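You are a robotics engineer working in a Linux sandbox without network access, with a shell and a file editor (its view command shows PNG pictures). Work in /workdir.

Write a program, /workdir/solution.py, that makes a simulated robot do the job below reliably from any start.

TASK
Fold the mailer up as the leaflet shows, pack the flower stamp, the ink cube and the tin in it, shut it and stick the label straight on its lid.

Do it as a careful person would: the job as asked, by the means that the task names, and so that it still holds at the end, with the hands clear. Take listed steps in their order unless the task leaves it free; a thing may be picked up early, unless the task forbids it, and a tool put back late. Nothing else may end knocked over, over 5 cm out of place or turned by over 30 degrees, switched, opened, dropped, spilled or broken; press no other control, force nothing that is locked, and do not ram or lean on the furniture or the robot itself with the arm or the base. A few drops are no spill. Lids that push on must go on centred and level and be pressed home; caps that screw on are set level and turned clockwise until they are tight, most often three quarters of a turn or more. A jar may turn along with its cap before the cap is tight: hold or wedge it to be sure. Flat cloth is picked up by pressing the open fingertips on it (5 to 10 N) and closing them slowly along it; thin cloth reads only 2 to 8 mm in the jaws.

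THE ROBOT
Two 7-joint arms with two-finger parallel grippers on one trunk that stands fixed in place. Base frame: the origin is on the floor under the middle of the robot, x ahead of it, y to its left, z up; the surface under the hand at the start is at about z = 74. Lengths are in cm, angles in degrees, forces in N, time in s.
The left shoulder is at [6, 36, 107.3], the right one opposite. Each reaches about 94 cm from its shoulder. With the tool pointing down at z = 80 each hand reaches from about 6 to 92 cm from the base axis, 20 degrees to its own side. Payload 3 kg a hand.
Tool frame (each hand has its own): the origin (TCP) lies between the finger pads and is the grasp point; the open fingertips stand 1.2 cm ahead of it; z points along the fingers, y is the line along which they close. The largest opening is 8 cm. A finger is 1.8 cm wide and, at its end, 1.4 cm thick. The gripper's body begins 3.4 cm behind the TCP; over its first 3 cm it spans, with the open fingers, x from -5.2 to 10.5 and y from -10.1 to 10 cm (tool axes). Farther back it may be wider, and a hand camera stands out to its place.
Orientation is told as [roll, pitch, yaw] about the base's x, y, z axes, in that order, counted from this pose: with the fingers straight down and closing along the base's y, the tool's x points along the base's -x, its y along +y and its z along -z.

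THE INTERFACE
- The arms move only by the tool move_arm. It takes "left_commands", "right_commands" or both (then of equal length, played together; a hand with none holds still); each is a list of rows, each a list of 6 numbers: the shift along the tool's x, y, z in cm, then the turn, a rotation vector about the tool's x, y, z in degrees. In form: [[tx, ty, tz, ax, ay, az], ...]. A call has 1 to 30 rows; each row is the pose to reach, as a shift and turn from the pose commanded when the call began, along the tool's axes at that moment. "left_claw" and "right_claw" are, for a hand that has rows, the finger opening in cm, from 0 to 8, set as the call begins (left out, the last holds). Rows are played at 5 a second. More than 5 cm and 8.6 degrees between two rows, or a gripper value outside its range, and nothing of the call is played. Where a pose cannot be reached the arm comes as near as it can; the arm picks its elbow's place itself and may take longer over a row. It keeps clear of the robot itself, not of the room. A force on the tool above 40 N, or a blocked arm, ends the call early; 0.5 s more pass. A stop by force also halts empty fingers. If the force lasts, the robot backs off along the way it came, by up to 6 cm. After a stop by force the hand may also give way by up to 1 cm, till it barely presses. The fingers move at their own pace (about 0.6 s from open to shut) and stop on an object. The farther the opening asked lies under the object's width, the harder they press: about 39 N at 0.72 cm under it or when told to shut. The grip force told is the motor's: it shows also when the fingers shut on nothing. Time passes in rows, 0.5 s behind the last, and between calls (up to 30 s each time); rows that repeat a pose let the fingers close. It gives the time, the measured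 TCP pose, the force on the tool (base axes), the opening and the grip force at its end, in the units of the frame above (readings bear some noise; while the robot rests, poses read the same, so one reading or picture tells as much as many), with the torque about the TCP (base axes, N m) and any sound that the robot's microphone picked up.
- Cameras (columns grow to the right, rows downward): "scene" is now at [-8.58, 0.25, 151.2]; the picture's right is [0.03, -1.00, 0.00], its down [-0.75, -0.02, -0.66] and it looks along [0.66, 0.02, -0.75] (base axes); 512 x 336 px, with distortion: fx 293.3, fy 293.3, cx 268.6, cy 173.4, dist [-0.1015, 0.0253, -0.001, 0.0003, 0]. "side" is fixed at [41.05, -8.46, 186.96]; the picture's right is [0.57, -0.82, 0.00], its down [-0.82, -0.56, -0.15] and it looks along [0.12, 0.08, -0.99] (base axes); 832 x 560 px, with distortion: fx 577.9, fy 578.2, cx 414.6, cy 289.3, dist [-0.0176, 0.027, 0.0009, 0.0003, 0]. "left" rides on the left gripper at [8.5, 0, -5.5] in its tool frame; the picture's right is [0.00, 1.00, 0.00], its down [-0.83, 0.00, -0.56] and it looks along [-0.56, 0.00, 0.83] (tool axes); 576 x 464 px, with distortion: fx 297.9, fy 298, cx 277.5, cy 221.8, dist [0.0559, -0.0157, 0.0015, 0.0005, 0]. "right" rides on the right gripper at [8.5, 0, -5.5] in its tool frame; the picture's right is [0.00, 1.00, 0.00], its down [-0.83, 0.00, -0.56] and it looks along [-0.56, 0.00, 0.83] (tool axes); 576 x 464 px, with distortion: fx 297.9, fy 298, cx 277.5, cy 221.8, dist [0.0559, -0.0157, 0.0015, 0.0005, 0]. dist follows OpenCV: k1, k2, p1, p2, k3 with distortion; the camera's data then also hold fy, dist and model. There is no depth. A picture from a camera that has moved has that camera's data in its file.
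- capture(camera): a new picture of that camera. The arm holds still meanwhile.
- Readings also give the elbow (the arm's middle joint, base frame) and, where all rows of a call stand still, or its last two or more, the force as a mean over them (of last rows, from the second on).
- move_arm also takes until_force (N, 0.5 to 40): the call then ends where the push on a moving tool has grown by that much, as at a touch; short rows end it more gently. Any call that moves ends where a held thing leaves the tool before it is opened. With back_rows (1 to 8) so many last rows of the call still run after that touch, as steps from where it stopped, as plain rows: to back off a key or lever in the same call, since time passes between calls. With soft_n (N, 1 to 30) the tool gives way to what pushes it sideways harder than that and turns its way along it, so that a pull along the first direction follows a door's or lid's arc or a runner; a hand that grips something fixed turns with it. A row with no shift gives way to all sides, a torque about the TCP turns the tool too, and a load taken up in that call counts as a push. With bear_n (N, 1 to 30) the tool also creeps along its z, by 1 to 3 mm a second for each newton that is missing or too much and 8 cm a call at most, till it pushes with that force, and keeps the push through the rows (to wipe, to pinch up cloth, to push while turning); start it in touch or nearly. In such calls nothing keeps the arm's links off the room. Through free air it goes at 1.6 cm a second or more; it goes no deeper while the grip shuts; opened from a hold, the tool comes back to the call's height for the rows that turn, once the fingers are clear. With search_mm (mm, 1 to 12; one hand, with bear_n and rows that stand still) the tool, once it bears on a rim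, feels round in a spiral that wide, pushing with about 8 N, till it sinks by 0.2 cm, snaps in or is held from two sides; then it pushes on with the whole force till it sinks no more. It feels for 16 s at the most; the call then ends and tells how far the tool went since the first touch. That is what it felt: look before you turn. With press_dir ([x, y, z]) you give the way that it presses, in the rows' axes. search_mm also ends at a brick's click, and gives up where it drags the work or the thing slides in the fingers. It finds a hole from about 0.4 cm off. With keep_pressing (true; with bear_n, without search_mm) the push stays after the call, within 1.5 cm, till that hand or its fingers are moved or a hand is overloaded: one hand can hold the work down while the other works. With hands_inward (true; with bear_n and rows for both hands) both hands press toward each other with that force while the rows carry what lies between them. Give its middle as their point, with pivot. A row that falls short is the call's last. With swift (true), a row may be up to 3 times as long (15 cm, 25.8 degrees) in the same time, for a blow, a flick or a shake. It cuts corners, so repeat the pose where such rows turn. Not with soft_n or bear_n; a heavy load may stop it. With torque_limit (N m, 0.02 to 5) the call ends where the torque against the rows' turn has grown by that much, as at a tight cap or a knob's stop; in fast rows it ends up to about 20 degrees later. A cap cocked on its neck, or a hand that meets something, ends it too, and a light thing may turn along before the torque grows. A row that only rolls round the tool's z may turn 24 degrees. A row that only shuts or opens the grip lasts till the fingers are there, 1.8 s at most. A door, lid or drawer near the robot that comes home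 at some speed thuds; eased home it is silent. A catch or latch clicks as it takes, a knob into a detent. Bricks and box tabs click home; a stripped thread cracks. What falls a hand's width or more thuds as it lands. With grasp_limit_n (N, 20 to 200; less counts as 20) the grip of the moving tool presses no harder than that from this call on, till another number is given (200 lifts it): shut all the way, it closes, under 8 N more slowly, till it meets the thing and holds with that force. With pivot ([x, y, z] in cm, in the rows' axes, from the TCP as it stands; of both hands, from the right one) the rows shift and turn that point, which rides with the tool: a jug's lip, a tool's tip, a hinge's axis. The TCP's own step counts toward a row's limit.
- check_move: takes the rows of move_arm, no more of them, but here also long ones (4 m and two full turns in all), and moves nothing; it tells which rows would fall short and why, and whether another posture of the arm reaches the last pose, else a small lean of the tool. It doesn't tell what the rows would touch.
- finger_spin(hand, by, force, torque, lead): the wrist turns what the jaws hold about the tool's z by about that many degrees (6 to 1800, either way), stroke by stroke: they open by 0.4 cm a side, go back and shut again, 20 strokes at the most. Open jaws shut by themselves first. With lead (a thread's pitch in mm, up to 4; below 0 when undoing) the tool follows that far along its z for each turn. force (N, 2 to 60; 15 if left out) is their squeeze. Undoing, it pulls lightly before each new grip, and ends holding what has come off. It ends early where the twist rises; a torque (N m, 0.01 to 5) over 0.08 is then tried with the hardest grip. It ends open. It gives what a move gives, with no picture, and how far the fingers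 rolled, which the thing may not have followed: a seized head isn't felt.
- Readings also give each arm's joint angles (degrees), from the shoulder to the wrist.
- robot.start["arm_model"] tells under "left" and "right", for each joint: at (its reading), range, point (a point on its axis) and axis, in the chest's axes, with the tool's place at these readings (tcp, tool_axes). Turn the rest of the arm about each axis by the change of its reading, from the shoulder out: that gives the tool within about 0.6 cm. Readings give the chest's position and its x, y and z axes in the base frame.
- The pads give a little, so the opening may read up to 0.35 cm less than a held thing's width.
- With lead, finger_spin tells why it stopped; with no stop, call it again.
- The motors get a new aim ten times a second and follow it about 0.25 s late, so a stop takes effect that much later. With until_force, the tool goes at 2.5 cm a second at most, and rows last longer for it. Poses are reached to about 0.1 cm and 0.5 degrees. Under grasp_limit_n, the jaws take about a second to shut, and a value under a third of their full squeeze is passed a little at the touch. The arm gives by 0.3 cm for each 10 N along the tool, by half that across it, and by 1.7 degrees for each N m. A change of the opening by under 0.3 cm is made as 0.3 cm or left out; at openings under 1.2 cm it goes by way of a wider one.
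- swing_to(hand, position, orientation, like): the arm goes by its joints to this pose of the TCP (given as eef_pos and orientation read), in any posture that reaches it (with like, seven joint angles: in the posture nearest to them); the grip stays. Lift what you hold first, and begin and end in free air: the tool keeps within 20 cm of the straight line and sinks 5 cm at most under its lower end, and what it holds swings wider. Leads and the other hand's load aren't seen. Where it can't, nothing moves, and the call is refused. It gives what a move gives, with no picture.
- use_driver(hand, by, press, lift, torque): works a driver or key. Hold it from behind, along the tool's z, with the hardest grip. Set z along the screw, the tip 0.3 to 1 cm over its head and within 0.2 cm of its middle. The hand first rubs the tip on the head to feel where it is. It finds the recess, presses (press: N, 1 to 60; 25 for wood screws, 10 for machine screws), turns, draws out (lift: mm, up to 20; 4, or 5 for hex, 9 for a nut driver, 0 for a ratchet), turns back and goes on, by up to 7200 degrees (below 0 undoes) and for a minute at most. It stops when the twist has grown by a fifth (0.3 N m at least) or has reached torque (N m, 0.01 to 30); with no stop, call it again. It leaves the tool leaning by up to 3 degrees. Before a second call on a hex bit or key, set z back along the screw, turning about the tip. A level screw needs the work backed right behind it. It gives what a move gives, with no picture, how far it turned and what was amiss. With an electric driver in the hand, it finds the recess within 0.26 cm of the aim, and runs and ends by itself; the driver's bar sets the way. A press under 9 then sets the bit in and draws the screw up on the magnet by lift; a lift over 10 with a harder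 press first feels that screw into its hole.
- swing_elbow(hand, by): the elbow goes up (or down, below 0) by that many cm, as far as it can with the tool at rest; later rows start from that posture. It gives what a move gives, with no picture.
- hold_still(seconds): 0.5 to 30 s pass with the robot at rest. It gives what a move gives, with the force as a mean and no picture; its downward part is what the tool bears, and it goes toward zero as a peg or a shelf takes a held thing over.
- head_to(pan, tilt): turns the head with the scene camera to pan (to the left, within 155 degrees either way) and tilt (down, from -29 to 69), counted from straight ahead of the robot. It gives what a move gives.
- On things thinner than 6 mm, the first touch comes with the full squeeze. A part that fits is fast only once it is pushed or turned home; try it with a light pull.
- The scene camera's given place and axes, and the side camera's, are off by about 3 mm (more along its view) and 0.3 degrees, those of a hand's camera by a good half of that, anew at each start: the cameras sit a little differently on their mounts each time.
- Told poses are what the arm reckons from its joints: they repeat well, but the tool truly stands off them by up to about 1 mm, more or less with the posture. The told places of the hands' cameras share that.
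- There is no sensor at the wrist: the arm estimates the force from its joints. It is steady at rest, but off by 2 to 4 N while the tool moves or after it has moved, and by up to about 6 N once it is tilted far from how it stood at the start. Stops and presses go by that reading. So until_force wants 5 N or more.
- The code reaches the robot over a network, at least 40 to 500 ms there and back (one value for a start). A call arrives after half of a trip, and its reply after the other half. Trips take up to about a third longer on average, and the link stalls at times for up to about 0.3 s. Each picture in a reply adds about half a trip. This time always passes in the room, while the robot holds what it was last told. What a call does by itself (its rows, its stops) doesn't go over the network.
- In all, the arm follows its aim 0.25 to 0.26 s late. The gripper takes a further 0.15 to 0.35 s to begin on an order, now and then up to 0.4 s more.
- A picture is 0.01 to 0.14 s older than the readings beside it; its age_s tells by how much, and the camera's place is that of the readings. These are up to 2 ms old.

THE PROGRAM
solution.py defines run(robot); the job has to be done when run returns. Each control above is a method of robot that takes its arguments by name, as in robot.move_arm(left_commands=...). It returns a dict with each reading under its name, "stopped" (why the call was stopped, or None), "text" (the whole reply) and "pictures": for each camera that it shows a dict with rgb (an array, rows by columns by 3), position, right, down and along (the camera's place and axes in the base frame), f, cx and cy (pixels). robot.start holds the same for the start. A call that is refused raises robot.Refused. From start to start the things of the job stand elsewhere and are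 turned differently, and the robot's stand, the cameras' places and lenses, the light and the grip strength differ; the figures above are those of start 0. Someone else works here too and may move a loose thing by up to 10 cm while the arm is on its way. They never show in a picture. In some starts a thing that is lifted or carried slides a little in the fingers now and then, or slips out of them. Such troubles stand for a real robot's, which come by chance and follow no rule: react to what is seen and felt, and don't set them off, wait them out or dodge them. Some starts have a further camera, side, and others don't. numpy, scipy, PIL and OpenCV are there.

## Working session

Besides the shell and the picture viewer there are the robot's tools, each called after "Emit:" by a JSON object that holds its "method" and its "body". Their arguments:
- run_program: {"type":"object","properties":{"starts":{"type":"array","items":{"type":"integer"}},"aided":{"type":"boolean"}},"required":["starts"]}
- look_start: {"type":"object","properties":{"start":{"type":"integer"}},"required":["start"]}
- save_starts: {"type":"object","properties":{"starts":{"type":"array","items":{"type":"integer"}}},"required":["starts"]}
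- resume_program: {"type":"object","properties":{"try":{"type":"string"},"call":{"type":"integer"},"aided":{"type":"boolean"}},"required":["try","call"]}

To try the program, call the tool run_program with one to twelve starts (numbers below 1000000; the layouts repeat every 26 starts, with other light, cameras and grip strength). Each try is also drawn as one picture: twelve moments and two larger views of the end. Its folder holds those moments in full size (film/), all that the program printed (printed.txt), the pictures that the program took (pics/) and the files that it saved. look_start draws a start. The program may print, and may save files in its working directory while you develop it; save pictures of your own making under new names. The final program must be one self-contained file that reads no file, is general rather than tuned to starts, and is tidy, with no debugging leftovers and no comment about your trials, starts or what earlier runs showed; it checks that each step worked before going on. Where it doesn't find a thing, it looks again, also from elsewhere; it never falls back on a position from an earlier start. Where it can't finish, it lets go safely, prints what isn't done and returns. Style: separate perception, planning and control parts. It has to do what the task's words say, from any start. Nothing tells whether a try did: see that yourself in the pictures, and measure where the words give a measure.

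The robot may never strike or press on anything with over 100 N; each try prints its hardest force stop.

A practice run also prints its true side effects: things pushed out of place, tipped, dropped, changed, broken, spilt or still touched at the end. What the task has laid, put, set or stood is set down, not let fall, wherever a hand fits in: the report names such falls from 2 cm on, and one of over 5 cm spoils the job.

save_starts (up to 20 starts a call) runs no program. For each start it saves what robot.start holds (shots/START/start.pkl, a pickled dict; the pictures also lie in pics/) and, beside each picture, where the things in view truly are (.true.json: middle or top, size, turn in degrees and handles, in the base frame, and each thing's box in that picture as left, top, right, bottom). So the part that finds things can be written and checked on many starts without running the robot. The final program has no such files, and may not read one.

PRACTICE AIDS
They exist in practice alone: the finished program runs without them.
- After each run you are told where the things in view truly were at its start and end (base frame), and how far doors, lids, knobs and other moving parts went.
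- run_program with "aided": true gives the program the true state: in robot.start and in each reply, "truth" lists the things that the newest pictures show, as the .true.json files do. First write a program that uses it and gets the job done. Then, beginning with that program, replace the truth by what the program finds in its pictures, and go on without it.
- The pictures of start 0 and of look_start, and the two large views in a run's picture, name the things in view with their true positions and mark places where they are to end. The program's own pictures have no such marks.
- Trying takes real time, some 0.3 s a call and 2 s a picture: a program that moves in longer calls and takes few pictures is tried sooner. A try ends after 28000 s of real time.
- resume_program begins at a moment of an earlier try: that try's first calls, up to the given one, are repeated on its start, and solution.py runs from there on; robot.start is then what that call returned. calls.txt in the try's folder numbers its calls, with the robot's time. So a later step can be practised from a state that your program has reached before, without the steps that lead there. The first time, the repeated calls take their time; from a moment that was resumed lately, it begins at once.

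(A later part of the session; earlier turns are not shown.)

Emit:
{"method": "run_program", "body": {"starts": [7811,10400,10402,10407,10411,10412,10413,10416,10420,10422,10424]}}

```text
start 7811: the program ran to its end; ended at 1168 s after 442 calls; force stops 0; side effects: none; picture: runs/084_start7811/film.png
truly, at the start (base frame, cm): mailer middle [43.7, -7.0, 74.1], turned -127.0 degrees; flower stamp middle [53.0, 17.3, 75.9], turned 110.0 degrees; mailer inside top [44.0, -7.2, 74.2], turned -127.0 degrees; ink cube middle [61.0, 19.5, 75.9], turned 100.0 degrees; tin middle [69.0, 21.8, 75.8], turned 106.0 degrees; label middle [53.5, -49.6, 81.5], turned -68.0 degrees; project board middle [61.0, 19.5, 74.6], turned 106.0 degrees; mailer lid middle [57.9, -17.7, 74.1], turned to 0.1 degrees (shut 90.0, open 0.0); mailer right lid wing middle [51.9, -25.8, 74.1], turned to -0.0 degrees (shut 90.0, open 0.0); mailer tuck flap middle [64.7, -22.8, 74.1], turned to 0.0 degrees (shut 90.0, open 0.0); mailer back wall middle [50.8, -12.4, 74.1], turned to -0.1 degrees (shut 90.0, open 0.0); mailer right back ear middle [44.1, -21.0, 74.1], turned to -0.0 degrees (shut 90.0, open 0.0); mailer left lid wing middle [64.1, -9.7, 74.1], turned to -0.0 degrees (shut 90.0, open 0.0); mailer left inner wall middle [54.7, 7.7, 74.1], turned to -0.0 degrees (shut 90.0, open 0.0); mailer left back ear middle [57.3, -3.5, 74.1], turned to -0.0 degrees (shut 90.0, open 0.0); mailer left wall top middle [52.7, 5.0, 74.1], turned to -0.1 degrees (shut 90.0, open 0.0)
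truly, at the end (base frame, cm): mailer middle [46.4, 0.1, 74.1], turned -90.0 degrees; flower stamp middle [43.6, -2.3, 75.1], turned 91.0 degrees; mailer inside top [46.8, 0.1, 74.2], turned -90.0 degrees; ink cube middle [43.7, 3.1, 75.1], turned -179.0 degrees; tin middle [48.1, 0.8, 75.0], turned 146.0 degrees; label middle [46.9, -1.8, 80.2], turned -90.0 degrees; mailer lid middle [46.4, 0.1, 80.1], turned to 91.5 degrees (shut 90.0, open 0.0); mailer right wall top middle [46.5, -8.2, 80.3], turned to 86.8 degrees (shut 90.0, open 0.0); mailer right lid wing middle [46.4, -7.2, 77.8], turned to 100.6 degrees (shut 90.0, open 0.0); mailer back wall middle [52.2, 0.2, 77.2], turned to 90.6 degrees (shut 90.0, open 0.0); mailer left wall top middle [46.3, 8.5, 80.3], turned to 85.8 degrees (shut 90.0, open 0.0); mailer right inner wall middle [46.5, -7.9, 77.3], turned to 92.5 degrees (shut 90.0, open 0.0); mailer right outer wall middle [46.5, -8.5, 77.2], turned to 89.6 degrees (shut 90.0, open 0.0); mailer right back ear middle [49.7, -8.2, 77.0], turned to 89.5 degrees (shut 90.0, open 0.0); mailer tuck flap middle [40.7, 0.1, 77.1], turned to 88.1 degrees (shut 90.0, open 0.0); mailer front wall middle [40.5, 0.1, 77.2], turned to 89.5 degrees (shut 90.0, open 0.0)
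truly, parts that move: mailer lid turns from 90 (shut) to 0 (open) degrees: 0.1 at the start, -7.3 to 91.5 on the way, 91.5 at the end; mailer right lid wing turns from 90 (shut) to 0 (open) degrees: -0 at the start, -1.2 to 171.6 on the way, 100.6 at the end; mailer tuck flap turns from 90 (shut) to 0 (open) degrees: 0 at the start, 0 to 113.6 on the way, 88.1 at the end; mailer back wall turns from 90 (shut) to 0 (open) degrees: -0.1 at the start, -0.1 to 144.3 on the way, 90.6 at the end; mailer right back ear turns from 90 (shut) to 0 (open) degrees: -0 at the start, -7.8 to 161.9 on the way, 89.5 at the end; mailer left lid wing turns from 90 (shut) to 0 (open) degrees: -0 at the start, -0 to 170.4 on the way, 100.3 at the end; mailer left inner wall turns from 90 (shut) to 0 (open) degrees: -0 at the start, -0.1 to 137.3 on the way, 93.4 at the end; mailer left back ear turns from 90 (shut) to 0 (open) degrees: -0 at the start, -7.9 to 152.4 on the way, 89.5 at the end
The mailer is folded, packed, shut and labelled.

start 10400: the program ran to its end; ended at 717 s after 328 calls; force stops 0; side effects: none; picture: runs/084_start10400/film.png
truly, at the start (base frame, cm): mailer middle [57.5, -1.6, 74.1], turned -125.0 degrees; flower stamp middle [47.2, 45.4, 75.8], turned 29.0 degrees; mailer inside top [57.8, -1.8, 74.2], turned -125.0 degrees; ink cube middle [50.7, 37.8, 75.8], turned 19.0 degrees; tin middle [54.1, 30.3, 75.7], turned 25.0 degrees; label middle [63.3, -33.8, 81.5], turned -69.0 degrees; project board middle [50.7, 37.8, 74.4], turned 25.0 degrees; mailer right outer wall middle [50.8, -11.2, 74.1], turned to -0.0 degrees (shut 90.0, open 0.0); mailer right wall top middle [48.9, -14.0, 74.1], turned to 0.0 degrees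 (shut 90.0, open 0.0); mailer right inner wall middle [47.1, -16.7, 74.1], turned to 0.0 degrees (shut 90.0, open 0.0); mailer right back ear middle [58.5, -15.6, 74.1], turned to 0.0 degrees (shut 90.0, open 0.0); mailer right front ear middle [44.0, -5.6, 74.1], turned to -0.0 degrees (shut 90.0, open 0.0); mailer back wall middle [64.9, -6.7, 74.1], turned to -0.0 degrees (shut 90.0, open 0.0); mailer front wall middle [50.2, 3.5, 74.1], turned to 0.0 degrees (shut 90.0, open 0.0); mailer right lid wing middle [66.5, -20.1, 74.1], turned to 0.0 degrees (shut 90.0, open 0.0); mailer lid middle [72.1, -11.8, 74.1], turned to 0.0 degrees (shut 90.0, open 0.0)
truly, at the end (base frame, cm): mailer middle [49.5, -1.3, 74.1], turned -86.0 degrees; flower stamp middle [42.5, 19.3, 74.9], turned 94.0 degrees; mailer inside top [49.9, -1.2, 74.2], turned -86.0 degrees; ink cube middle [47.0, 1.8, 75.1], turned 95.0 degrees; tin middle [51.5, -0.2, 75.0], turned 69.0 degrees; label middle [63.3, -33.8, 81.5], turned -69.0 degrees; mailer left lid wing middle [54.8, 9.2, 86.2], turned to 1.0 degrees (shut 90.0, open 0.0); mailer right lid wing middle [56.3, -10.9, 86.2], turned to 0.0 degrees (shut 90.0, open 0.0); project board middle [50.6, 37.8, 74.4], turned 25.0 degrees; label feeder middle [67.3, -32.3, 77.7], turned -69.0 degrees; mailer right wall top middle [50.0, -9.6, 80.3], turned to 87.4 degrees (shut 90.0, open 0.0); mailer left wall top middle [48.9, 7.1, 80.3], turned to 88.0 degrees (shut 90.0, open 0.0); mailer right outer wall middle [50.1, -9.8, 77.2], turned to 89.6 degrees (shut 90.0, open 0.0); mailer left outer wall middle [48.9, 7.3, 77.2], turned to 89.6 degrees (shut 90.0, open 0.0); mailer right front ear middle [46.8, -9.8, 77.1], turned to 89.5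 degrees (shut 90.0, open 0.0); mailer left back ear middle [52.2, 7.3, 77.1], turned to 89.5 degrees (shut 90.0, open 0.0)
truly, parts that move: mailer right outer wall turns from 90 (shut) to 0 (open) degrees: -0 at the start, -3.5 to 90.5 on the way, 89.6 at the end; mailer right wall top turns from 90 (shut) to 0 (open) degrees: 0 at the start, -3.4 to 89.4 on the way, 87.4 at the end; mailer right inner wall turns from 90 (shut) to 0 (open) degrees: 0 at the start, 0 to 142.6 on the way, 92 at the end; mailer right back ear turns from 90 (shut) to 0 (open) degrees: 0 at the start, -13 to 157.2 on the way, 89.5 at the end; mailer right front ear turns from 90 (shut) to 0 (open) degrees: -0 at the start, -10.8 to 162.4 on the way, 89.5 at the end; mailer back wall turns from 90 (shut) to 0 (open) degrees: -0 at the start, -0 to 146.6 on the way, 89.2 at the end; mailer front wall turns from 90 (shut) to 0 (open) degrees: 0 at the start, 0 to 146.1 on the way, 89.3 at the end; mailer right lid wing turns from 90 (shut) to 0 (open) degrees: 0 at the start, 0 to 0.1 on the way, 0 at the end
Stopped: the flower stamp could not be packed. Not done: pack it, shut it, stick the label on.

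start 10402: the program ran to its end; ended at 955 s after 393 calls; force stops 1, the hardest at 40 N; side effects: none; picture: runs/084_start10402/film.png
truly, at the start (base frame, cm): mailer middle [51.3, 3.3, 74.1], turned -80.0 degrees; flower stamp middle [45.3, 31.3, 75.8], turned 120.0 degrees; mailer inside top [51.7, 3.4, 74.2], turned -80.0 degrees; ink cube middle [52.7, 35.0, 75.8], turned 110.0 degrees; tin middle [60.1, 38.7, 75.7], turned 116.0 degrees; label middle [61.3, -33.7, 81.5], turned -73.0 degrees; mailer right wall top middle [53.8, -11.5, 74.1], turned to 0.0 degrees (shut 90.0, open 0.0); mailer right inner wall middle [54.4, -14.8, 74.1], turned to 0.0 degrees (shut 90.0, open 0.0); mailer right back ear middle [61.8, -6.0, 74.1], turned to 0.0 degrees (shut 90.0, open 0.0); mailer right outer wall middle [53.3, -8.2, 74.1], turned to -0.0 degrees (shut 90.0, open 0.0); mailer right lid wing middle [70.7, -3.6, 74.1], turned to 0.0 degrees (shut 90.0, open 0.0); mailer right front ear middle [44.5, -9.0, 74.1], turned to -0.0 degrees (shut 90.0, open 0.0); mailer back wall middle [60.1, 4.8, 74.1], turned to -0.0 degrees (shut 90.0, open 0.0); label feeder middle [65.4, -32.4, 77.7], turned -73.0 degrees; project board middle [52.7, 35.0, 74.4], turned 116.0 degrees; mailer left inner wall middle [48.2, 21.3, 74.1], turned to 0.0 degrees (shut 90.0, open 0.0)
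truly, at the end (base frame, cm): mailer middle [47.0, 4.3, 74.1], turned -89.0 degrees; flower stamp middle [44.5, 2.0, 75.1], turned 92.0 degrees; mailer inside top [47.4, 4.4, 74.2], turned -89.0 degrees; ink cube middle [44.6, 7.5, 75.1], turned -180.0 degrees; tin middle [48.9, 5.2, 75.0], turned 158.0 degrees; label middle [47.9, 2.5, 80.2], turned -89.0 degrees; mailer lid middle [47.1, 4.3, 80.1], turned to 91.5 degrees (shut 90.0, open 0.0); mailer right wall top middle [47.2, -4.0, 80.3], turned to 87.3 degrees (shut 90.0, open 0.0); mailer right lid wing middle [47.2, -3.2, 77.8], turned to 96.1 degrees (shut 90.0, open 0.0); mailer back wall middle [52.8, 4.5, 77.2], turned to 90.6 degrees (shut 90.0, open 0.0); mailer left wall top middle [46.8, 12.7, 80.3], turned to 87.2 degrees (shut 90.0, open 0.0); mailer right inner wall middle [47.2, -3.7, 77.3], turned to 92.0 degrees (shut 90.0, open 0.0); mailer right outer wall middle [47.2, -4.3, 77.2], turned to 89.6 degrees (shut 90.0, open 0.0); mailer right back ear middle [50.4, -3.9, 77.0], turned to 89.5 degrees (shut 90.0, open 0.0); mailer tuck flap middle [41.3, 4.2, 77.1], turned to 88.1 degrees (shut 90.0, open 0.0); mailer front wall middle [41.1, 4.2, 77.2], turned to 89.6 degrees (shut 90.0, open 0.0)
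truly, parts that move: mailer right wall top turns from 90 (shut) to 0 (open) degrees: 0 at the start, -3.5 to 89.1 on the way, 87.3 at the end; mailer right inner wall turns from 90 (shut) to 0 (open) degrees: 0 at the start, 0 to 142 on the way, 92 at the end; mailer right back ear turns from 90 (shut) to 0 (open) degrees: 0 at the start, -11.2 to 159.2 on the way, 89.5 at the end; mailer right outer wall turns from 90 (shut) to 0 (open) degrees: -0 at the start, -5.2 to 90.4 on the way, 89.6 at the end; mailer right lid wing turns from 90 (shut) to 0 (open) degrees: 0 at the start, -1.1 to 165.4 on the way, 96.1 at the end; mailer right front ear turns from 90 (shut) to 0 (open) degrees: -0 at the start, -12.5 to 157.6 on the way, 89.5 at the end; mailer back wall turns from 90 (shut) to 0 (open) degrees: -0 at the start, -0 to 145.9 on the way, 90.6 at the end; mailer left inner wall turns from 90 (shut) to 0 (open) degrees: 0 at the start, 0 to 136.7 on the way, 92.1 at the end
The mailer is folded, packed, shut and labelled.

start 10407: the program ran to its end; ended at 918 s after 408 calls; force stops 0; side effects: none; picture: runs/084_start10407/film.png
truly, at the start (base frame, cm): mailer middle [40.9, 0.2, 74.1], turned -105.0 degrees; flower stamp middle [42.5, 42.5, 75.8], turned 46.0 degrees; mailer inside top [41.3, 0.1, 74.2], turned -105.0 degrees; ink cube middle [48.0, 36.3, 75.8], turned 36.0 degrees; tin middle [53.5, 30.1, 75.7], turned 42.0 degrees; label middle [47.6, -30.3, 81.5], turned -107.0 degrees; project board middle [48.0, 36.3, 74.4], turned 42.0 degrees; mailer left inner wall middle [45.7, 17.9, 74.1], turned to 0.0 degrees (shut 90.0, open 0.0); leaflet middle [83.6, 4.3, 87.3], turned -94.0 degrees; mailer left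 wall top middle [44.9, 14.7, 74.1], turned to 0.0 degrees (shut 90.0, open 0.0); mailer tuck flap middle [66.3, -6.7, 74.1], turned to -0.0 degrees (shut 90.0, open 0.0); mailer lid middle [58.1, -4.5, 74.1], turned to 0.0 degrees (shut 90.0, open 0.0); mailer left lid wing middle [60.9, 5.2, 74.1], turned to 0.0 degrees (shut 90.0, open 0.0); mailer left outer wall middle [44.0, 11.5, 74.1], turned to -0.0 degrees (shut 90.0, open 0.0); mailer left back ear middle [52.3, 8.4, 74.1], turned to 0.0 degrees (shut 90.0, open 0.0); mailer right lid wing middle [55.6, -14.3, 74.1], turned to 0.0 degrees (shut 90.0, open 0.0)
truly, at the end (base frame, cm): mailer middle [47.3, 11.1, 74.1], turned -91.0 degrees; flower stamp middle [44.0, 8.8, 75.1], turned 89.0 degrees; mailer inside top [47.7, 11.1, 74.2], turned -91.0 degrees; ink cube middle [44.2, 14.3, 75.1], turned 89.0 degrees; label middle [47.3, 9.2, 80.2], turned -90.0 degrees; mailer lid middle [47.3, 11.1, 80.1], turned to 91.5 degrees (shut 90.0, open 0.0); mailer right wall top middle [47.2, 2.7, 80.3], turned to 85.2 degrees (shut 90.0, open 0.0); mailer right lid wing middle [47.2, 3.6, 77.8], turned to 95.1 degrees (shut 90.0, open 0.0); mailer back wall middle [53.1, 11.0, 77.2], turned to 90.6 degrees (shut 90.0, open 0.0); mailer left wall top middle [47.4, 19.5, 80.3], turned to 85.8 degrees (shut 90.0, open 0.0); mailer right inner wall middle [47.2, 3.0, 77.3], turned to 94.2 degrees (shut 90.0, open 0.0); mailer right outer wall middle [47.2, 2.5, 77.2], turned to 89.6 degrees (shut 90.0, open 0.0); mailer right back ear middle [50.4, 2.7, 77.0], turned to 89.5 degrees (shut 90.0, open 0.0); mailer tuck flap middle [41.6, 11.2, 77.1], turned to 88.1 degrees (shut 90.0, open 0.0); mailer front wall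 middle [41.4, 11.2, 77.2], turned to 89.6 degrees (shut 90.0, open 0.0); mailer right front ear middle [43.9, 2.8, 77.1], turned to 89.5 degrees (shut 90.0, open 0.0)
truly, parts that move: mailer left inner wall turns from 90 (shut) to 0 (open) degrees: 0 at the start, 0 to 138.8 on the way, 93.4 at the end; mailer left wall top turns from 90 (shut) to 0 (open) degrees: 0 at the start, -3.4 to 88.9 on the way, 85.8 at the end; mailer tuck flap turns from 90 (shut) to 0 (open) degrees: -0 at the start, -0 to 114 on the way, 88.1 at the end; mailer lid turns from 90 (shut) to 0 (open) degrees: 0 at the start, -5 to 91.5 on the way, 91.5 at the end; mailer left lid wing turns from 90 (shut) to 0 (open) degrees: 0 at the start, 0 to 164.3 on the way, 96.6 at the end; mailer left outer wall turns from 90 (shut) to 0 (open) degrees: -0 at the start, -0.9 to 90.4 on the way, 89.6 at the end; mailer left back ear turns from 90 (shut) to 0 (open) degrees: 0 at the start, -12.3 to 152.2 on the way, 89.5 at the end; mailer right lid wing turns from 90 (shut) to 0 (open) degrees: 0 at the start, -0.4 to 162.7 on the way, 95.1 at the end
The mailer is folded, packed, shut and labelled.

start 10411: the program ran to its end; ended at 952 s after 423 calls; force stops 0; side effects: none; picture: runs/084_start10411/film.png
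truly, at the start (base frame, cm): mailer middle [43.7, -7.0, 74.1], turned -127.0 degrees; flower stamp middle [53.0, 17.3, 75.9], turned 110.0 degrees; mailer inside top [44.0, -7.2, 74.2], turned -127.0 degrees; ink cube middle [61.0, 19.5, 75.9], turned 100.0 degrees; tin middle [69.0, 21.8, 75.8], turned 106.0 degrees; label middle [53.5, -49.6, 81.5], turned -68.0 degrees; project board middle [61.0, 19.5, 74.6], turned 106.0 degrees; mailer tuck flap middle [64.7, -22.8, 74.1], turned to 0.0 degrees (shut 90.0, open 0.0); mailer right lid wing middle [51.9, -25.8, 74.1], turned to -0.0 degrees (shut 90.0, open 0.0); mailer left inner wall middle [54.7, 7.7, 74.1], turned to -0.0 degrees (shut 90.0, open 0.0); mailer lid middle [57.9, -17.7, 74.1], turned to 0.1 degrees (shut 90.0, open 0.0); label feeder middle [57.5, -47.9, 77.7], turned -68.0 degrees; mailer left wall top middle [52.7, 5.0, 74.1], turned to -0.1 degrees (shut 90.0, open 0.0); mailer right back ear middle [44.1, -21.0, 74.1], turned to -0.0 degrees (shut 90.0, open 0.0); mailer back wall middle [50.8, -12.4, 74.1], turned to -0.1 degrees (shut 90.0, open 0.0); mailer left lid wing middle [64.1, -9.7, 74.1], turned to -0.0 degrees (shut 90.0, open 0.0)
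truly, at the end (base frame, cm): mailer middle [46.6, 0.9, 74.1], turned -92.0 degrees; flower stamp middle [43.7, -1.3, 75.1], turned 89.0 degrees; mailer inside top [47.0, 0.9, 74.2], turned -92.0 degrees; ink cube middle [44.2, 4.2, 75.1], turned 88.0 degrees; tin middle [48.0, 1.7, 75.0], turned 145.0 degrees; label middle [47.1, -1.2, 80.2], turned -91.0 degrees; mailer lid middle [46.6, 0.9, 80.1], turned to 91.5 degrees (shut 90.0, open 0.0); mailer right wall top middle [46.3, -7.4, 80.3], turned to 86.4 degrees (shut 90.0, open 0.0); mailer right lid wing middle [46.4, -6.4, 77.8], turned to 100.2 degrees (shut 90.0, open 0.0); mailer back wall middle [52.4, 0.8, 77.2], turned to 90.6 degrees (shut 90.0, open 0.0); mailer left wall top middle [46.8, 9.3, 80.3], turned to 87.1 degrees (shut 90.0, open 0.0); mailer right inner wall middle [46.3, -7.2, 77.3], turned to 93.0 degrees (shut 90.0, open 0.0); mailer right outer wall middle [46.3, -7.7, 77.2], turned to 89.6 degrees (shut 90.0, open 0.0); mailer right back ear middle [49.6, -7.5, 77.0], turned to 89.5 degrees (shut 90.0, open 0.0); mailer tuck flap middle [40.9, 1.1, 77.1], turned to 88.1 degrees (shut 90.0, open 0.0); mailer front wall middle [40.7, 1.1, 77.2], turned to 89.6 degrees (shut 90.0, open 0.0)
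truly, parts that move: mailer tuck flap turns from 90 (shut) to 0 (open) degrees: 0 at the start, 0 to 113.6 on the way, 88.1 at the end; mailer right lid wing turns from 90 (shut) to 0 (open) degrees: -0 at the start, -1.2 to 170.5 on the way, 100.2 at the end; mailer left inner wall turns from 90 (shut) to 0 (open) degrees: -0 at the start, -0.1 to 135.7 on the way, 92.2 at the end; mailer lid turns from 90 (shut) to 0 (open) degrees: 0.1 at the start, -5.2 to 91.5 on the way, 91.5 at the end; mailer left wall top turns from 90 (shut) to 0 (open) degrees: -0.1 at the start, -3.3 to 90.3 on the way, 87.1 at the end; mailer right back ear turns from 90 (shut) to 0 (open) degrees: -0 at the start, -8.1 to 156.9 on the way, 89.5 at the end; mailer back wall turns from 90 (shut) to 0 (open) degrees: -0.1 at the start, -0.1 to 144.4 on the way, 90.6 at the end; mailer left lid wing turns from 90 (shut) to 0 (open) degrees: -0 at the start, -0 to 165.7 on the way, 97.5 at the end
The mailer is folded, packed, shut and labelled.

start 10412: the program ran to its end; ended at 982 s after 402 calls; force stops 0; side effects: none; picture: runs/084_start10412/film.png
truly, at the start (base frame, cm): mailer middle [49.5, 3.7, 74.1], turned 138.0 degrees; flower stamp middle [53.2, 31.7, 75.8], turned 64.0 degrees; mailer inside top [49.2, 3.4, 74.2], turned 138.0 degrees; ink cube middle [60.3, 27.5, 75.8], turned 54.0 degrees; tin middle [67.5, 23.3, 75.7], turned 60.0 degrees; label middle [53.0, -34.8, 81.5], turned -59.0 degrees; label feeder middle [56.7, -32.6, 77.7], turned -59.0 degrees; mailer right front ear middle [47.1, 17.5, 74.1], turned to -0.0 degrees (shut 90.0, open 0.0); mailer right inner wall middle [35.8, 15.8, 74.1], turned to 0.0 degrees (shut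 90.0, open 0.0); mailer left inner wall middle [63.2, -8.5, 74.1], turned to 0.0 degrees (shut 90.0, open 0.0); mailer right wall top middle [38.3, 13.6, 74.1], turned to 0.0 degrees (shut 90.0, open 0.0); project board middle [60.3, 27.5, 74.4], turned 60.0 degrees; mailer left back ear middle [51.8, -10.2, 74.1], turned to 0.0 degrees (shut 90.0, open 0.0); mailer left wall top middle [60.7, -6.3, 74.1], turned to 0.0 degrees (shut 90.0, open 0.0); mailer left lid wing middle [45.1, -16.4, 74.1], turned to 0.0 degrees (shut 90.0, open 0.0); mailer right outer wall middle [40.7, 11.4, 74.1], turned to -0.0 degrees (shut 90.0, open 0.0)
truly, at the end (base frame, cm): mailer middle [45.1, 8.1, 74.1], turned -91.0 degrees; flower stamp middle [42.1, 5.8, 75.1], turned 88.0 degrees; mailer inside top [45.5, 8.1, 74.2], turned -91.0 degrees; ink cube middle [42.3, 11.3, 75.1], turned 89.0 degrees; tin middle [46.5, 8.7, 75.0], turned 100.0 degrees; label middle [45.7, 5.9, 80.2], turned -92.0 degrees; mailer lid middle [45.1, 8.1, 80.1], turned to 91.5 degrees (shut 90.0, open 0.0); mailer right wall top middle [44.9, -0.3, 80.3], turned to 86.0 degrees (shut 90.0, open 0.0); mailer right lid wing middle [44.9, 0.6, 77.8], turned to 96.6 degrees (shut 90.0, open 0.0); mailer back wall middle [50.9, 8.0, 77.2], turned to 90.6 degrees (shut 90.0, open 0.0); mailer left wall top middle [45.2, 16.5, 80.3], turned to 85.8 degrees (shut 90.0, open 0.0); mailer right inner wall middle [44.9, 0.0, 77.3], turned to 93.3 degrees (shut 90.0, open 0.0); mailer right outer wall middle [44.9, -0.5, 77.2], turned to 89.6 degrees (shut 90.0, open 0.0); mailer right back ear middle [48.2, -0.3, 77.0], turned to 89.5 degrees (shut 90.0, open 0.0); mailer tuck flap middle [39.4, 8.2, 77.1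], turned to 88.1 degrees (shut 90.0, open 0.0); mailer front wall middle [39.2, 8.2, 77.2], turned to 89.7 degrees (shut 90.0, open 0.0)
truly, parts that move: mailer right front ear turns from 90 (shut) to 0 (open) degrees: -0 at the start, -8.9 to 158.9 on the way, 89.5 at the end; mailer right inner wall turns from 90 (shut) to 0 (open) degrees: 0 at the start, 0 to 142.2 on the way, 93.3 at the end; mailer left inner wall turns from 90 (shut) to 0 (open) degrees: 0 at the start, -0.1 to 140.1 on the way, 93.4 at the end; mailer right wall top turns from 90 (shut) to 0 (open) degrees: 0 at the start, -3.4 to 89.7 on the way, 86 at the end; mailer left back ear turns from 90 (shut) to 0 (open) degrees: 0 at the start, -13 to 149.8 on the way, 89.5 at the end; mailer left wall top turns from 90 (shut) to 0 (open) degrees: 0 at the start, -3.5 to 89.2 on the way, 85.8 at the end; mailer left lid wing turns from 90 (shut) to 0 (open) degrees: 0 at the start, 0 to 164.7 on the way, 96.8 at the end; mailer right outer wall turns from 90 (shut) to 0 (open) degrees: -0 at the start, -3.1 to 90.5 on the way, 89.6 at the end
The mailer is folded, packed, shut and labelled.

start 10413: the program ran to its end; ended at 927 s after 427 calls; force stops 0; side effects: none; picture: runs/084_start10413/film.png
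truly, at the start (base frame, cm): mailer middle [44.7, 11.9, 74.1], turned -105.0 degrees; flower stamp middle [37.9, 44.6, 75.8], turned 81.0 degrees; mailer inside top [45.1, 11.8, 74.2], turned -105.0 degrees; ink cube middle [46.0, 42.7, 75.8], turned 71.0 degrees; tin middle [54.1, 40.8, 75.7], turned 77.0 degrees; label middle [54.0, -21.4, 81.5], turned -111.0 degrees; project board middle [46.0, 42.7, 74.4], turned 77.0 degrees; mailer left inner wall middle [49.5, 29.6, 74.1], turned to 0.0 degrees (shut 90.0, open 0.0); mailer lid middle [61.9, 7.3, 74.1], turned to 0.0 degrees (shut 90.0, open 0.0); mailer right lid wing middle [59.4, -2.5, 74.1], turned to 0.0 degrees (shut 90.0, open 0.0); mailer tuck flap middle [70.1, 5.0, 74.1], turned to -0.0 degrees (shut 90.0, open 0.0); mailer back wall middle [53.4, 9.6, 74.1], turned to -0.0 degrees (shut 90.0, open 0.0); mailer left wall top middle [48.7, 26.4, 74.1], turned to 0.0 degrees (shut 90.0, open 0.0); mailer right back ear middle [50.3, -0.9, 74.1], turned to 0.0 degrees (shut 90.0, open 0.0); mailer left lid wing middle [64.7, 17.0, 74.1], turned to 0.0 degrees (shut 90.0, open 0.0); mailer left front ear middle [39.1, 24.8, 74.1], turned to -0.0 degrees (shut 90.0, open 0.0)
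truly, at the end (base frame, cm): mailer middle [49.9, 16.6, 74.1], turned -91.0 degrees; flower stamp middle [47.1, 14.4, 75.1], turned 89.0 degrees; mailer inside top [50.3, 16.6, 74.2], turned -91.0 degrees; ink cube middle [47.4, 19.9, 75.1], turned 90.0 degrees; tin middle [51.6, 17.5, 75.0], turned 117.0 degrees; label middle [49.9, 14.7, 80.2], turned -91.0 degrees; mailer lid middle [49.9, 16.6, 80.1], turned to 91.5 degrees (shut 90.0, open 0.0); mailer right wall top middle [49.7, 8.2, 80.3], turned to 86.6 degrees (shut 90.0, open 0.0); mailer right lid wing middle [49.7, 9.2, 77.8], turned to 98.7 degrees (shut 90.0, open 0.0); mailer back wall middle [55.7, 16.4, 77.2], turned to 90.6 degrees (shut 90.0, open 0.0); mailer left wall top middle [50.1, 25.0, 80.3], turned to 87.5 degrees (shut 90.0, open 0.0); mailer right inner wall middle [49.7, 8.5, 77.3], turned to 92.7 degrees (shut 90.0, open 0.0); mailer right outer wall middle [49.7, 8.0, 77.2], turned to 89.6 degrees (shut 90.0, open 0.0); mailer right back ear middle [52.9, 8.2, 77.0], turned to 89.5 degrees (shut 90.0, open 0.0); mailer tuck flap middle [44.2, 16.7, 77.1], turned to 88.1 degrees (shut 90.0, open 0.0); mailer front wall middle [44.0, 16.7, 77.2], turned to 89.6 degrees (shut 90.0, open 0.0)
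truly, parts that move: mailer left inner wall turns from 90 (shut) to 0 (open) degrees: 0 at the start, 0 to 137.6 on the way, 91.7 at the end; mailer lid turns from 90 (shut) to 0 (open) degrees: 0 at the start, -4.6 to 91.5 on the way, 91.5 at the end; mailer right lid wing turns from 90 (shut) to 0 (open) degrees: 0 at the start, -1.2 to 169.1 on the way, 98.7 at the end; mailer tuck flap turns from 90 (shut) to 0 (open) degrees: -0 at the start, -0 to 113.7 on the way, 88.1 at the end; mailer back wall turns from 90 (shut) to 0 (open) degrees: -0 at the start, -0 to 145.7 on the way, 90.6 at the end; mailer left wall top turns from 90 (shut) to 0 (open) degrees: 0 at the start, -3.3 to 90.6 on the way, 87.5 at the end; mailer right back ear turns from 90 (shut) to 0 (open) degrees: 0 at the start, -10.8 to 157.7 on the way, 89.5 at the end; mailer left lid wing turns from 90 (shut) to 0 (open) degrees: 0 at the start, 0 to 165.2 on the way, 97 at the end
The mailer is folded, packed, shut and labelled.

start 10416: the program ran to its end; ended at 994 s after 419 calls; force stops 0; side effects: none; picture: runs/084_start10416/film.png
truly, at the start (base frame, cm): mailer middle [41.3, 7.2, 74.1], turned -102.0 degrees; flower stamp middle [45.6, 50.7, 75.8], turned -8.0 degrees; mailer inside top [41.7, 7.2, 74.2], turned -102.0 degrees; ink cube middle [43.8, 42.6, 75.8], turned -18.0 degrees; tin middle [42.0, 34.5, 75.7], turned -12.0 degrees; label middle [45.3, -25.3, 81.5], turned -67.0 degrees; mailer back wall middle [50.1, 5.4, 74.1], turned to -0.0 degrees (shut 90.0, open 0.0); mailer right back ear middle [47.6, -5.3, 74.1], turned to 0.0 degrees (shut 90.0, open 0.0); mailer lid middle [58.7, 3.5, 74.1], turned to 0.0 degrees (shut 90.0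, open 0.0); project board middle [43.8, 42.6, 74.4], turned -12.0 degrees; mailer right outer wall middle [38.9, -4.2, 74.1], turned to -0.0 degrees (shut 90.0, open 0.0); mailer right lid wing middle [56.8, -6.4, 74.1], turned to 0.0 degrees (shut 90.0, open 0.0); mailer left back ear middle [52.2, 16.1, 74.1], turned to 0.0 degrees (shut 90.0, open 0.0); mailer right wall top middle [38.2, -7.5, 74.1], turned to 0.0 degrees (shut 90.0, open 0.0); mailer left outer wall middle [43.8, 18.7, 74.1], turned to -0.0 degrees (shut 90.0, open 0.0); mailer left lid wing middle [61.0, 13.4, 74.1], turned to 0.0 degrees (shut 90.0, open 0.0)
truly, at the end (base frame, cm): mailer middle [45.7, 17.2, 74.1], turned -90.0 degrees; flower stamp middle [42.6, 14.8, 75.1], turned 90.0 degrees; mailer inside top [46.1, 17.2, 74.2], turned -90.0 degrees; ink cube middle [43.0, 20.4, 75.1], turned 0.0 degrees; tin middle [47.1, 18.0, 75.0], turned 30.0 degrees; label middle [45.8, 14.9, 80.2], turned -90.0 degrees; mailer lid middle [45.7, 17.2, 80.1], turned to 91.5 degrees (shut 90.0, open 0.0); mailer right wall top middle [45.6, 8.8, 80.3], turned to 85.6 degrees (shut 90.0, open 0.0); mailer right lid wing middle [45.6, 9.7, 77.8], turned to 95.9 degrees (shut 90.0, open 0.0); mailer back wall middle [51.5, 17.2, 77.2], turned to 90.6 degrees (shut 90.0, open 0.0); mailer left wall top middle [45.7, 25.6, 80.3], turned to 86.3 degrees (shut 90.0, open 0.0); mailer right inner wall middle [45.6, 9.1, 77.3], turned to 93.7 degrees (shut 90.0, open 0.0); mailer right outer wall middle [45.6, 8.6, 77.2], turned to 89.6 degrees (shut 90.0, open 0.0); mailer right back ear middle [48.9, 8.8, 77.0], turned to 89.5 degrees (shut 90.0, open 0.0); mailer tuck flap middle [40.0, 17.2, 77.1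], turned to 88.1 degrees (shut 90.0, open 0.0); mailer front wall middle [39.8, 17.2, 77.2], turned to 89.5 degrees (shut 90.0, open 0.0)
truly, parts that move: mailer back wall turns from 90 (shut) to 0 (open) degrees: -0 at the start, -0 to 146.5 on the way, 90.6 at the end; mailer right back ear turns from 90 (shut) to 0 (open) degrees: 0 at the start, -12.3 to 154.4 on the way, 89.5 at the end; mailer lid turns from 90 (shut) to 0 (open) degrees: 0 at the start, -4.5 to 91.5 on the way, 91.5 at the end; mailer right outer wall turns from 90 (shut) to 0 (open) degrees: -0 at the start, -2.7 to 90.4 on the way, 89.6 at the end; mailer right lid wing turns from 90 (shut) to 0 (open) degrees: 0 at the start, -0.3 to 164 on the way, 95.9 at the end; mailer left back ear turns from 90 (shut) to 0 (open) degrees: 0 at the start, -12.3 to 151.1 on the way, 89.5 at the end; mailer right wall top turns from 90 (shut) to 0 (open) degrees: 0 at the start, -3.4 to 89.2 on the way, 85.6 at the end; mailer left outer wall turns from 90 (shut) to 0 (open) degrees: -0 at the start, -0.6 to 90.4 on the way, 89.6 at the end
The mailer is folded, packed, shut and labelled.

start 10420: the program ran to its end; ended at 1080 s after 427 calls; force stops 0; side effects: none; picture: runs/084_start10420/film.png
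truly, at the start (base frame, cm): mailer middle [44.2, -1.1, 74.1], turned -26.0 degrees; flower stamp middle [44.3, 32.6, 75.8], turned 131.0 degrees; mailer inside top [44.4, -0.8, 74.2], turned -26.0 degrees; ink cube middle [50.9, 37.6, 75.8], turned 121.0 degrees; tin middle [57.6, 42.6, 75.7], turned 127.0 degrees; label middle [55.4, -30.2, 81.5], turned -114.0 degrees; project board middle [50.9, 37.6, 74.4], turned 127.0 degrees; mailer tuck flap middle [55.9, 22.4, 74.1], turned to -0.0 degrees (shut 90.0, open 0.0); label feeder middle [59.3, -31.9, 77.7], turned -114.0 degrees; mailer right inner wall middle [60.6, -9.3, 74.1], turned to 0.0 degrees (shut 90.0, open 0.0); mailer right wall top middle [57.7, -7.8, 74.1], turned to 0.0 degrees (shut 90.0, open 0.0); mailer right front ear middle [50.1, -13.9, 74.1], turned to -0.0 degrees (shut 90.0, open 0.0); mailer right outer wall middle [54.7, -6.3, 74.1], turned to -0.0 degrees (shut 90.0, open 0.0); mailer left lid wing middle [43.2, 19.4, 74.1], turned to 0.0 degrees (shut 90.0, open 0.0); mailer lid middle [52.1, 14.8, 74.1], turned to 0.0 degrees (shut 90.0, open 0.0); mailer right back ear middle [57.9, 1.9, 74.1], turned to 0.0 degrees (shut 90.0, open 0.0)
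truly, at the end (base frame, cm): mailer middle [51.3, 11.0, 74.1], turned -85.0 degrees; flower stamp middle [48.6, 8.5, 75.1], turned 96.0 degrees; mailer inside top [51.7, 11.0, 74.2], turned -85.0 degrees; ink cube middle [48.3, 14.0, 75.1], turned -175.0 degrees; tin middle [52.7, 11.8, 75.0], turned 173.0 degrees; label middle [55.4, -30.2, 81.5], turned -114.0 degrees; mailer left lid wing middle [54.2, 20.8, 86.0], turned to 41.3 degrees (shut 90.0, open 0.0); mailer right lid wing middle [55.1, 2.9, 86.0], turned to 73.6 degrees (shut 90.0, open 0.0); mailer tuck flap middle [56.0, 11.4, 94.5], turned to -2.0 degrees (shut 90.0, open 0.0); mailer lid middle [56.6, 11.5, 86.0], turned to 4.5 degrees (shut 90.0, open 0.0); mailer right wall top middle [52.1, 2.7, 80.3], turned to 89.7 degrees (shut 90.0, open 0.0); mailer left wall top middle [50.6, 19.3, 80.3], turned to 84.3 degrees (shut 90.0, open 0.0); mailer right outer wall middle [52.1, 2.4, 77.2], turned to 89.6 degrees (shut 90.0, open 0.0); mailer left back ear middle [53.8, 19.6, 77.0], turned to 89.5 degrees (shut 90.0, open 0.0); mailer right inner wall middle [52.0, 2.9, 77.3], turned to 89.6 degrees (shut 90.0, open 0.0); mailer left outer wall middle [50.5, 19.6, 77.2], turned to 89.6 degrees (shut 90.0, open 0.0)
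truly, parts that move: mailer tuck flap turns from 90 (shut) to 0 (open) degrees: -0 at the start, -3.5 to -0 on the way, -2 at the end; mailer right inner wall turns from 90 (shut) to 0 (open) degrees: 0 at the start, 0 to 142.6 on the way, 89.6 at the end; mailer right wall top turns from 90 (shut) to 0 (open) degrees: 0 at the start, -3.4 to 90.7 on the way, 89.7 at the end; mailer right front ear turns from 90 (shut) to 0 (open) degrees: -0 at the start, -8.8 to 161.5 on the way, 89.8 at the end; mailer right outer wall turns from 90 (shut) to 0 (open) degrees: -0 at the start, -1.2 to 90.5 on the way, 89.6 at the end; mailer left lid wing turns from 90 (shut) to 0 (open) degrees: 0 at the start, -52.1 to 50.1 on the way, 41.3 at the end; mailer lid turns from 90 (shut) to 0 (open) degrees: 0 at the start, -29.1 to 19.6 on the way, 4.5 at the end; mailer right back ear turns from 90 (shut) to 0 (open) degrees: 0 at the start, -11.1 to 154.9 on the way, 89.5 at the end
Stopped: the lid's left wing is not folded in. Not done: shut it, stick the label on.

start 10422: the program ran to its end; ended at 1080 s after 435 calls; force stops 0; side effects: none; picture: runs/084_start10422/film.png
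truly, at the start (base frame, cm): mailer middle [56.2, -0.7, 74.1], turned -118.0 degrees; flower stamp middle [47.9, 22.8, 75.9], turned 90.0 degrees; mailer inside top [56.6, -0.9, 74.2], turned -118.0 degrees; ink cube middle [56.2, 22.2, 75.9], turned 80.0 degrees; tin middle [64.5, 21.6, 76.0], turned 86.0 degrees; label middle [72.1, -39.9, 81.5], turned -57.0 degrees; project board middle [56.2, 22.2, 74.6], turned 86.0 degrees; mailer right back ear middle [58.9, -14.5, 74.1], turned to -0.0 degrees (shut 90.0, open 0.0); mailer right inner wall middle [47.7, -16.9, 74.1], turned to 0.0 degrees (shut 90.0, open 0.0); mailer right lid wing middle [67.4, -18.0, 74.1], turned to -0.0 degrees (shut 90.0, open 0.0); mailer right wall top middle [49.2, -14.0, 74.1], turned to 0.0 degrees (shut 90.0, open 0.0); mailer right outer wall middle [50.8, -11.0, 74.1], turned to -0.0 degrees (shut 90.0, open 0.0); mailer left front ear middle [53.6, 13.1, 74.1], turned to -0.0 degrees (shut 90.0, open 0.0); label feeder middle [75.8, -37.6, 77.7], turned -57.0 degrees; mailer left inner wall middle [64.8, 15.5, 74.1], turned to 0.0 degrees (shut 90.0, open 0.0); mailer back wall middle [64.2, -4.9, 74.1], turned to -0.1 degrees (shut 90.0, open 0.0)
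truly, at the end (base frame, cm): mailer middle [52.3, 0.4, 74.1], turned -108.0 degrees; flower stamp middle [48.7, -1.1, 75.1], turned 71.0 degrees; mailer inside top [52.7, 0.3, 74.2], turned -108.0 degrees; ink cube middle [49.7, 3.1, 75.1], turned 73.0 degrees; tin middle [53.7, 0.1, 75.0], turned 107.0 degrees; label middle [52.1, -2.0, 80.2], turned -108.0 degrees; mailer lid middle [52.4, 0.4, 80.1], turned to 91.5 degrees (shut 90.0, open 0.0); mailer right wall top middle [49.7, -7.5, 80.3], turned to 87.7 degrees (shut 90.0, open 0.0); mailer right lid wing middle [50.0, -6.6, 77.8], turned to 97.9 degrees (shut 90.0, open 0.0); mailer back wall middle [57.8, -1.4, 77.2], turned to 90.6 degrees (shut 90.0, open 0.0); mailer left wall top middle [55.0, 8.4, 80.3], turned to 87.3 degrees (shut 90.0, open 0.0); mailer right inner wall middle [49.8, -7.2, 77.3], turned to 91.6 degrees (shut 90.0, open 0.0); mailer right outer wall middle [49.6, -7.7, 77.2], turned to 89.6 degrees (shut 90.0, open 0.0); mailer right back ear middle [52.7, -8.5, 77.0], turned to 89.5 degrees (shut 90.0, open 0.0); mailer tuck flap middle [47.0, 2.2, 77.1], turned to 88.1 degrees (shut 90.0, open 0.0); mailer front wall middle [46.8, 2.3, 77.2], turned to 89.7 degrees (shut 90.0, open 0.0)
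truly, parts that move: mailer right back ear turns from 90 (shut) to 0 (open) degrees: -0 at the start, -13.5 to 153.9 on the way, 89.5 at the end; mailer right inner wall turns from 90 (shut) to 0 (open) degrees: 0 at the start, 0 to 143 on the way, 91.6 at the end; mailer right lid wing turns from 90 (shut) to 0 (open) degrees: -0 at the start, -0 to 168.5 on the way, 97.9 at the end; mailer right wall top turns from 90 (shut) to 0 (open) degrees: 0 at the start, -3.6 to 92 on the way, 87.7 at the end; mailer right outer wall turns from 90 (shut) to 0 (open) degrees: -0 at the start, -2.6 to 90.7 on the way, 89.6 at the end; mailer left front ear turns from 90 (shut) to 0 (open) degrees: -0 at the start, -7.4 to 155.7 on the way, 89.5 at the end; mailer left inner wall turns from 90 (shut) to 0 (open) degrees: 0 at the start, 0 to 139.5 on the way, 91.9 at the end; mailer back wall turns from 90 (shut) to 0 (open) degrees: -0.1 at the start, -0.1 to 147 on the way, 90.6 at the end
The mailer is folded, packed, shut and labelled.

start 10424: the program ran to its end; ended at 955 s after 447 calls; force stops 3, the hardest at 40 N; side effects: none; picture: runs/084_start10424/film.png
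truly, at the start (base frame, cm): mailer middle [54.4, -13.2, 74.1], turned -32.0 degrees; flower stamp middle [43.8, 13.9, 75.8], turned -175.0 degrees; mailer inside top [54.6, -12.8, 74.2], turned -32.0 degrees; ink cube middle [43.7, 22.2, 75.8], turned 175.0 degrees; tin middle [43.5, 30.5, 75.7], turned -179.0 degrees; label middle [57.7, -40.4, 81.5], turned -120.0 degrees; project board middle [43.7, 22.2, 74.4], turned -179.0 degrees; mailer left lid wing middle [55.5, 7.4, 74.1], turned to 0.0 degrees (shut 90.0, open 0.0); mailer left back ear middle [49.9, 0.1, 74.1], turned to 0.0 degrees (shut 90.0, open 0.0); mailer tuck flap middle [68.5, 9.1, 74.1], turned to -0.0 degrees (shut 90.0, open 0.0); mailer front wall middle [49.7, -20.7, 74.1], turned to 0.0 degrees (shut 90.0, open 0.0); mailer lid middle [63.9, 1.9, 74.1], turned to 0.0 degrees (shut 90.0, open 0.0); mailer right front ear middle [59.0, -26.4, 74.1], turned to -0.0 degrees (shut 90.0, open 0.0); mailer left inner wall middle [38.9, -3.4, 74.1], turned to 0.0 degrees (shut 90.0, open 0.0); label feeder middle [61.4, -42.5, 77.7], turned -120.0 degrees; mailer left wall top middle [41.7, -5.1, 74.1], turned to 0.0 degrees (shut 90.0, open 0.0)
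truly, at the end (base frame, cm): mailer middle [47.0, 0.2, 74.1], turned -90.0 degrees; flower stamp middle [44.4, -2.2, 75.1], turned -90.0 degrees; mailer inside top [47.4, 0.2, 74.2], turned -90.0 degrees; ink cube middle [44.9, 3.4, 75.1], turned 180.0 degrees; label middle [47.2, -1.8, 80.2], turned -89.0 degrees; mailer lid middle [47.1, 0.2, 80.1], turned to 91.5 degrees (shut 90.0, open 0.0); mailer right wall top middle [47.0, -8.2, 80.3], turned to 85.6 degrees (shut 90.0, open 0.0); mailer right lid wing middle [47.0, -7.2, 77.8], turned to 98.2 degrees (shut 90.0, open 0.0); mailer back wall middle [52.8, 0.2, 77.2], turned to 90.6 degrees (shut 90.0, open 0.0); mailer left wall top middle [47.1, 8.6, 80.3], turned to 86.0 degrees (shut 90.0, open 0.0); mailer right inner wall middle [47.0, -7.9, 77.3], turned to 93.7 degrees (shut 90.0, open 0.0); mailer right outer wall middle [47.0, -8.4, 77.2], turned to 89.6 degrees (shut 90.0, open 0.0); mailer right back ear middle [50.2, -8.2, 77.0], turned to 89.5 degrees (shut 90.0, open 0.0); mailer tuck flap middle [41.4, 0.2, 77.1], turned to 88.1 degrees (shut 90.0, open 0.0); mailer front wall middle [41.2, 0.2, 77.2], turned to 89.6 degrees (shut 90.0, open 0.0); mailer right front ear middle [43.7, -8.1, 77.1], turned to 89.5 degrees (shut 90.0, open 0.0)
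truly, parts that move: mailer left lid wing turns from 90 (shut) to 0 (open) degrees: 0 at the start, 0 to 166.3 on the way, 97.3 at the end; mailer left back ear turns from 90 (shut) to 0 (open) degrees: 0 at the start, -13.4 to 152.2 on the way, 89.5 at the end; mailer tuck flap turns from 90 (shut) to 0 (open) degrees: -0 at the start, -0 to 113.8 on the way, 88.1 at the end; mailer front wall turns from 90 (shut) to 0 (open) degrees: 0 at the start, 0 to 146.4 on the way, 89.6 at the end; mailer lid turns from 90 (shut) to 0 (open) degrees: 0 at the start, -4.7 to 91.5 on the way, 91.5 at the end; mailer right front ear turns from 90 (shut) to 0 (open) degrees: -0 at the start, -11.4 to 159.6 on the way, 89.5 at the end; mailer left inner wall turns from 90 (shut) to 0 (open) degrees: 0 at the start, 0 to 140.2 on the way, 93.2 at the end; mailer left wall top turns from 90 (shut) to 0 (open) degrees: 0 at the start, -3.4 to 90 on the way, 86 at the end
The mailer is folded, packed, shut and labelled.
```

```bash
cd /workdir; cmp solution.py tmp/final_084.py && echo same; grep -n "    def take(self" -A42 solution.py; grep -n "    def pack(self" -A14 solution.py; ls runs/084_start10400/pics | grep png | tail -22 | tr '\n' ' '
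```

```text
same
1739:    def take(self, name, item, crosswise):
1740-        """Takes a thing by its top, after a last look from close by. Returns whether the jaws have it."""
1741-        arms, clear, opening = self.arms, 10, min(ITEMS[name].width + 2.6, 8)
1742-        for _ in range(4):
1743-            grip = item_grip(name, item, crosswise)
1744-            arms.go('left', grip.shifted(clear * Z), grip.shifted(5 * Z), grip.shifted(3 * Z), claw=opening)
1745-            expected, item = item, self.see_item(name, item.p, 13)
1746-            if item is None or self.room.crowds_hand(self.box, item):
1747-                break
1748-            if np.linalg.norm(item.p - expected.p) < 0.8:
1749-                grip = grip.shifted(item.p - expected.p)
1750-                if not arms.go('left', grip.shifted(2.2 * Z), grip, step=0.5, until_force=9):
1751-                    arms.go('left', *[grip] * 3, claw=0)
1752-                    if self.has(name):
1753-                        return True
1754-                    arms.go('left', *[grip] * 3, claw=8)
1755-                break
1756-            clear = 6
1757-            arms.shift('left', 3 * Z)
1758-        arms.shift('left', 8 * Z)
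1759-        return False
1760-
1761-    def set_in(self, name):
1762-        """Sets the thing in the jaws into the box. Returns the place where it slipped out of them, if it did."""
1763-        low, raised = in_box(name), self.here('left').shifted(3 * Z)
1764-        over = low.shifted(vec(0, -0.8, 6.5))
1765-        past_wing = raised.shifted(min(-25.5 - raised.p[0], 0) * X) if raised.p[1] > -3 else raised
1766-
1767-        def carry(*poses, step):
1768-            if self.has(name):
1769-                self.go('left', *poses, step=step, loaded=True)
1770-
1771-        carry(raised, past_wing, beside_box(4.5), step=3)
1772-        self.refit(['scene'])
1773-        carry(beside_box(8.5).shifted(5 * X), Pose((over.p[0], min(over.p[1], -3.5), over.p[2]), over.R), over, step=2.5)
1774-        carry(low.shifted(2 * Z), step=2.5)
1775-        slipped = None if self.has(name) else self.arms.aim['left'].p
1776-        if slipped is None:
1777-            self.go('left', low, step=0.5, until_force=8)
1778-            self.go('left', *[self.here('left')] * 4, claw=self.arms.opening('left') + 1.0)
1779-        self.go('left', self.here('left').shifted(3 * Z), step=1)
1780-        now = self.here('left')
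1781-        if now.p[0] > -20 and now.p[1] > -5:
2012:    def pack(self):
2013-        self.move_box('right', self.room.packing_place(self.box, self.room.items))
2014-        for name in [name for name in ITEMS if not self.pack_item(name)]:       # its neighbours are out of the way by now
2015-            if not self.pack_item(name):
2016-                raise Trouble(f'the {name} could not be packed')
2017-        self.go_aside('left')
2018-        self.look()
2019-
2020-    def shut(self):
2021-        self.move_box('right', self.room.places()[1])
2022-        self.fold_wing('right')
2023-        self.fold_wing('left')
2024-        self.shut_lid()
2025-
2026-    def stick_label(self):
284_left.png 286_left.png 290_scene.png 297_left.png 305_scene.png 307_left.png 310_left.png 312_left.png 315_left.png 317_left.png 320_left.png 322_left.png 326_scene.png 336_left.png 338_left.png 342_scene.png 351_left.png 353_left.png 356_left.png 358_left.png 361_left.png 363_left.png 
```

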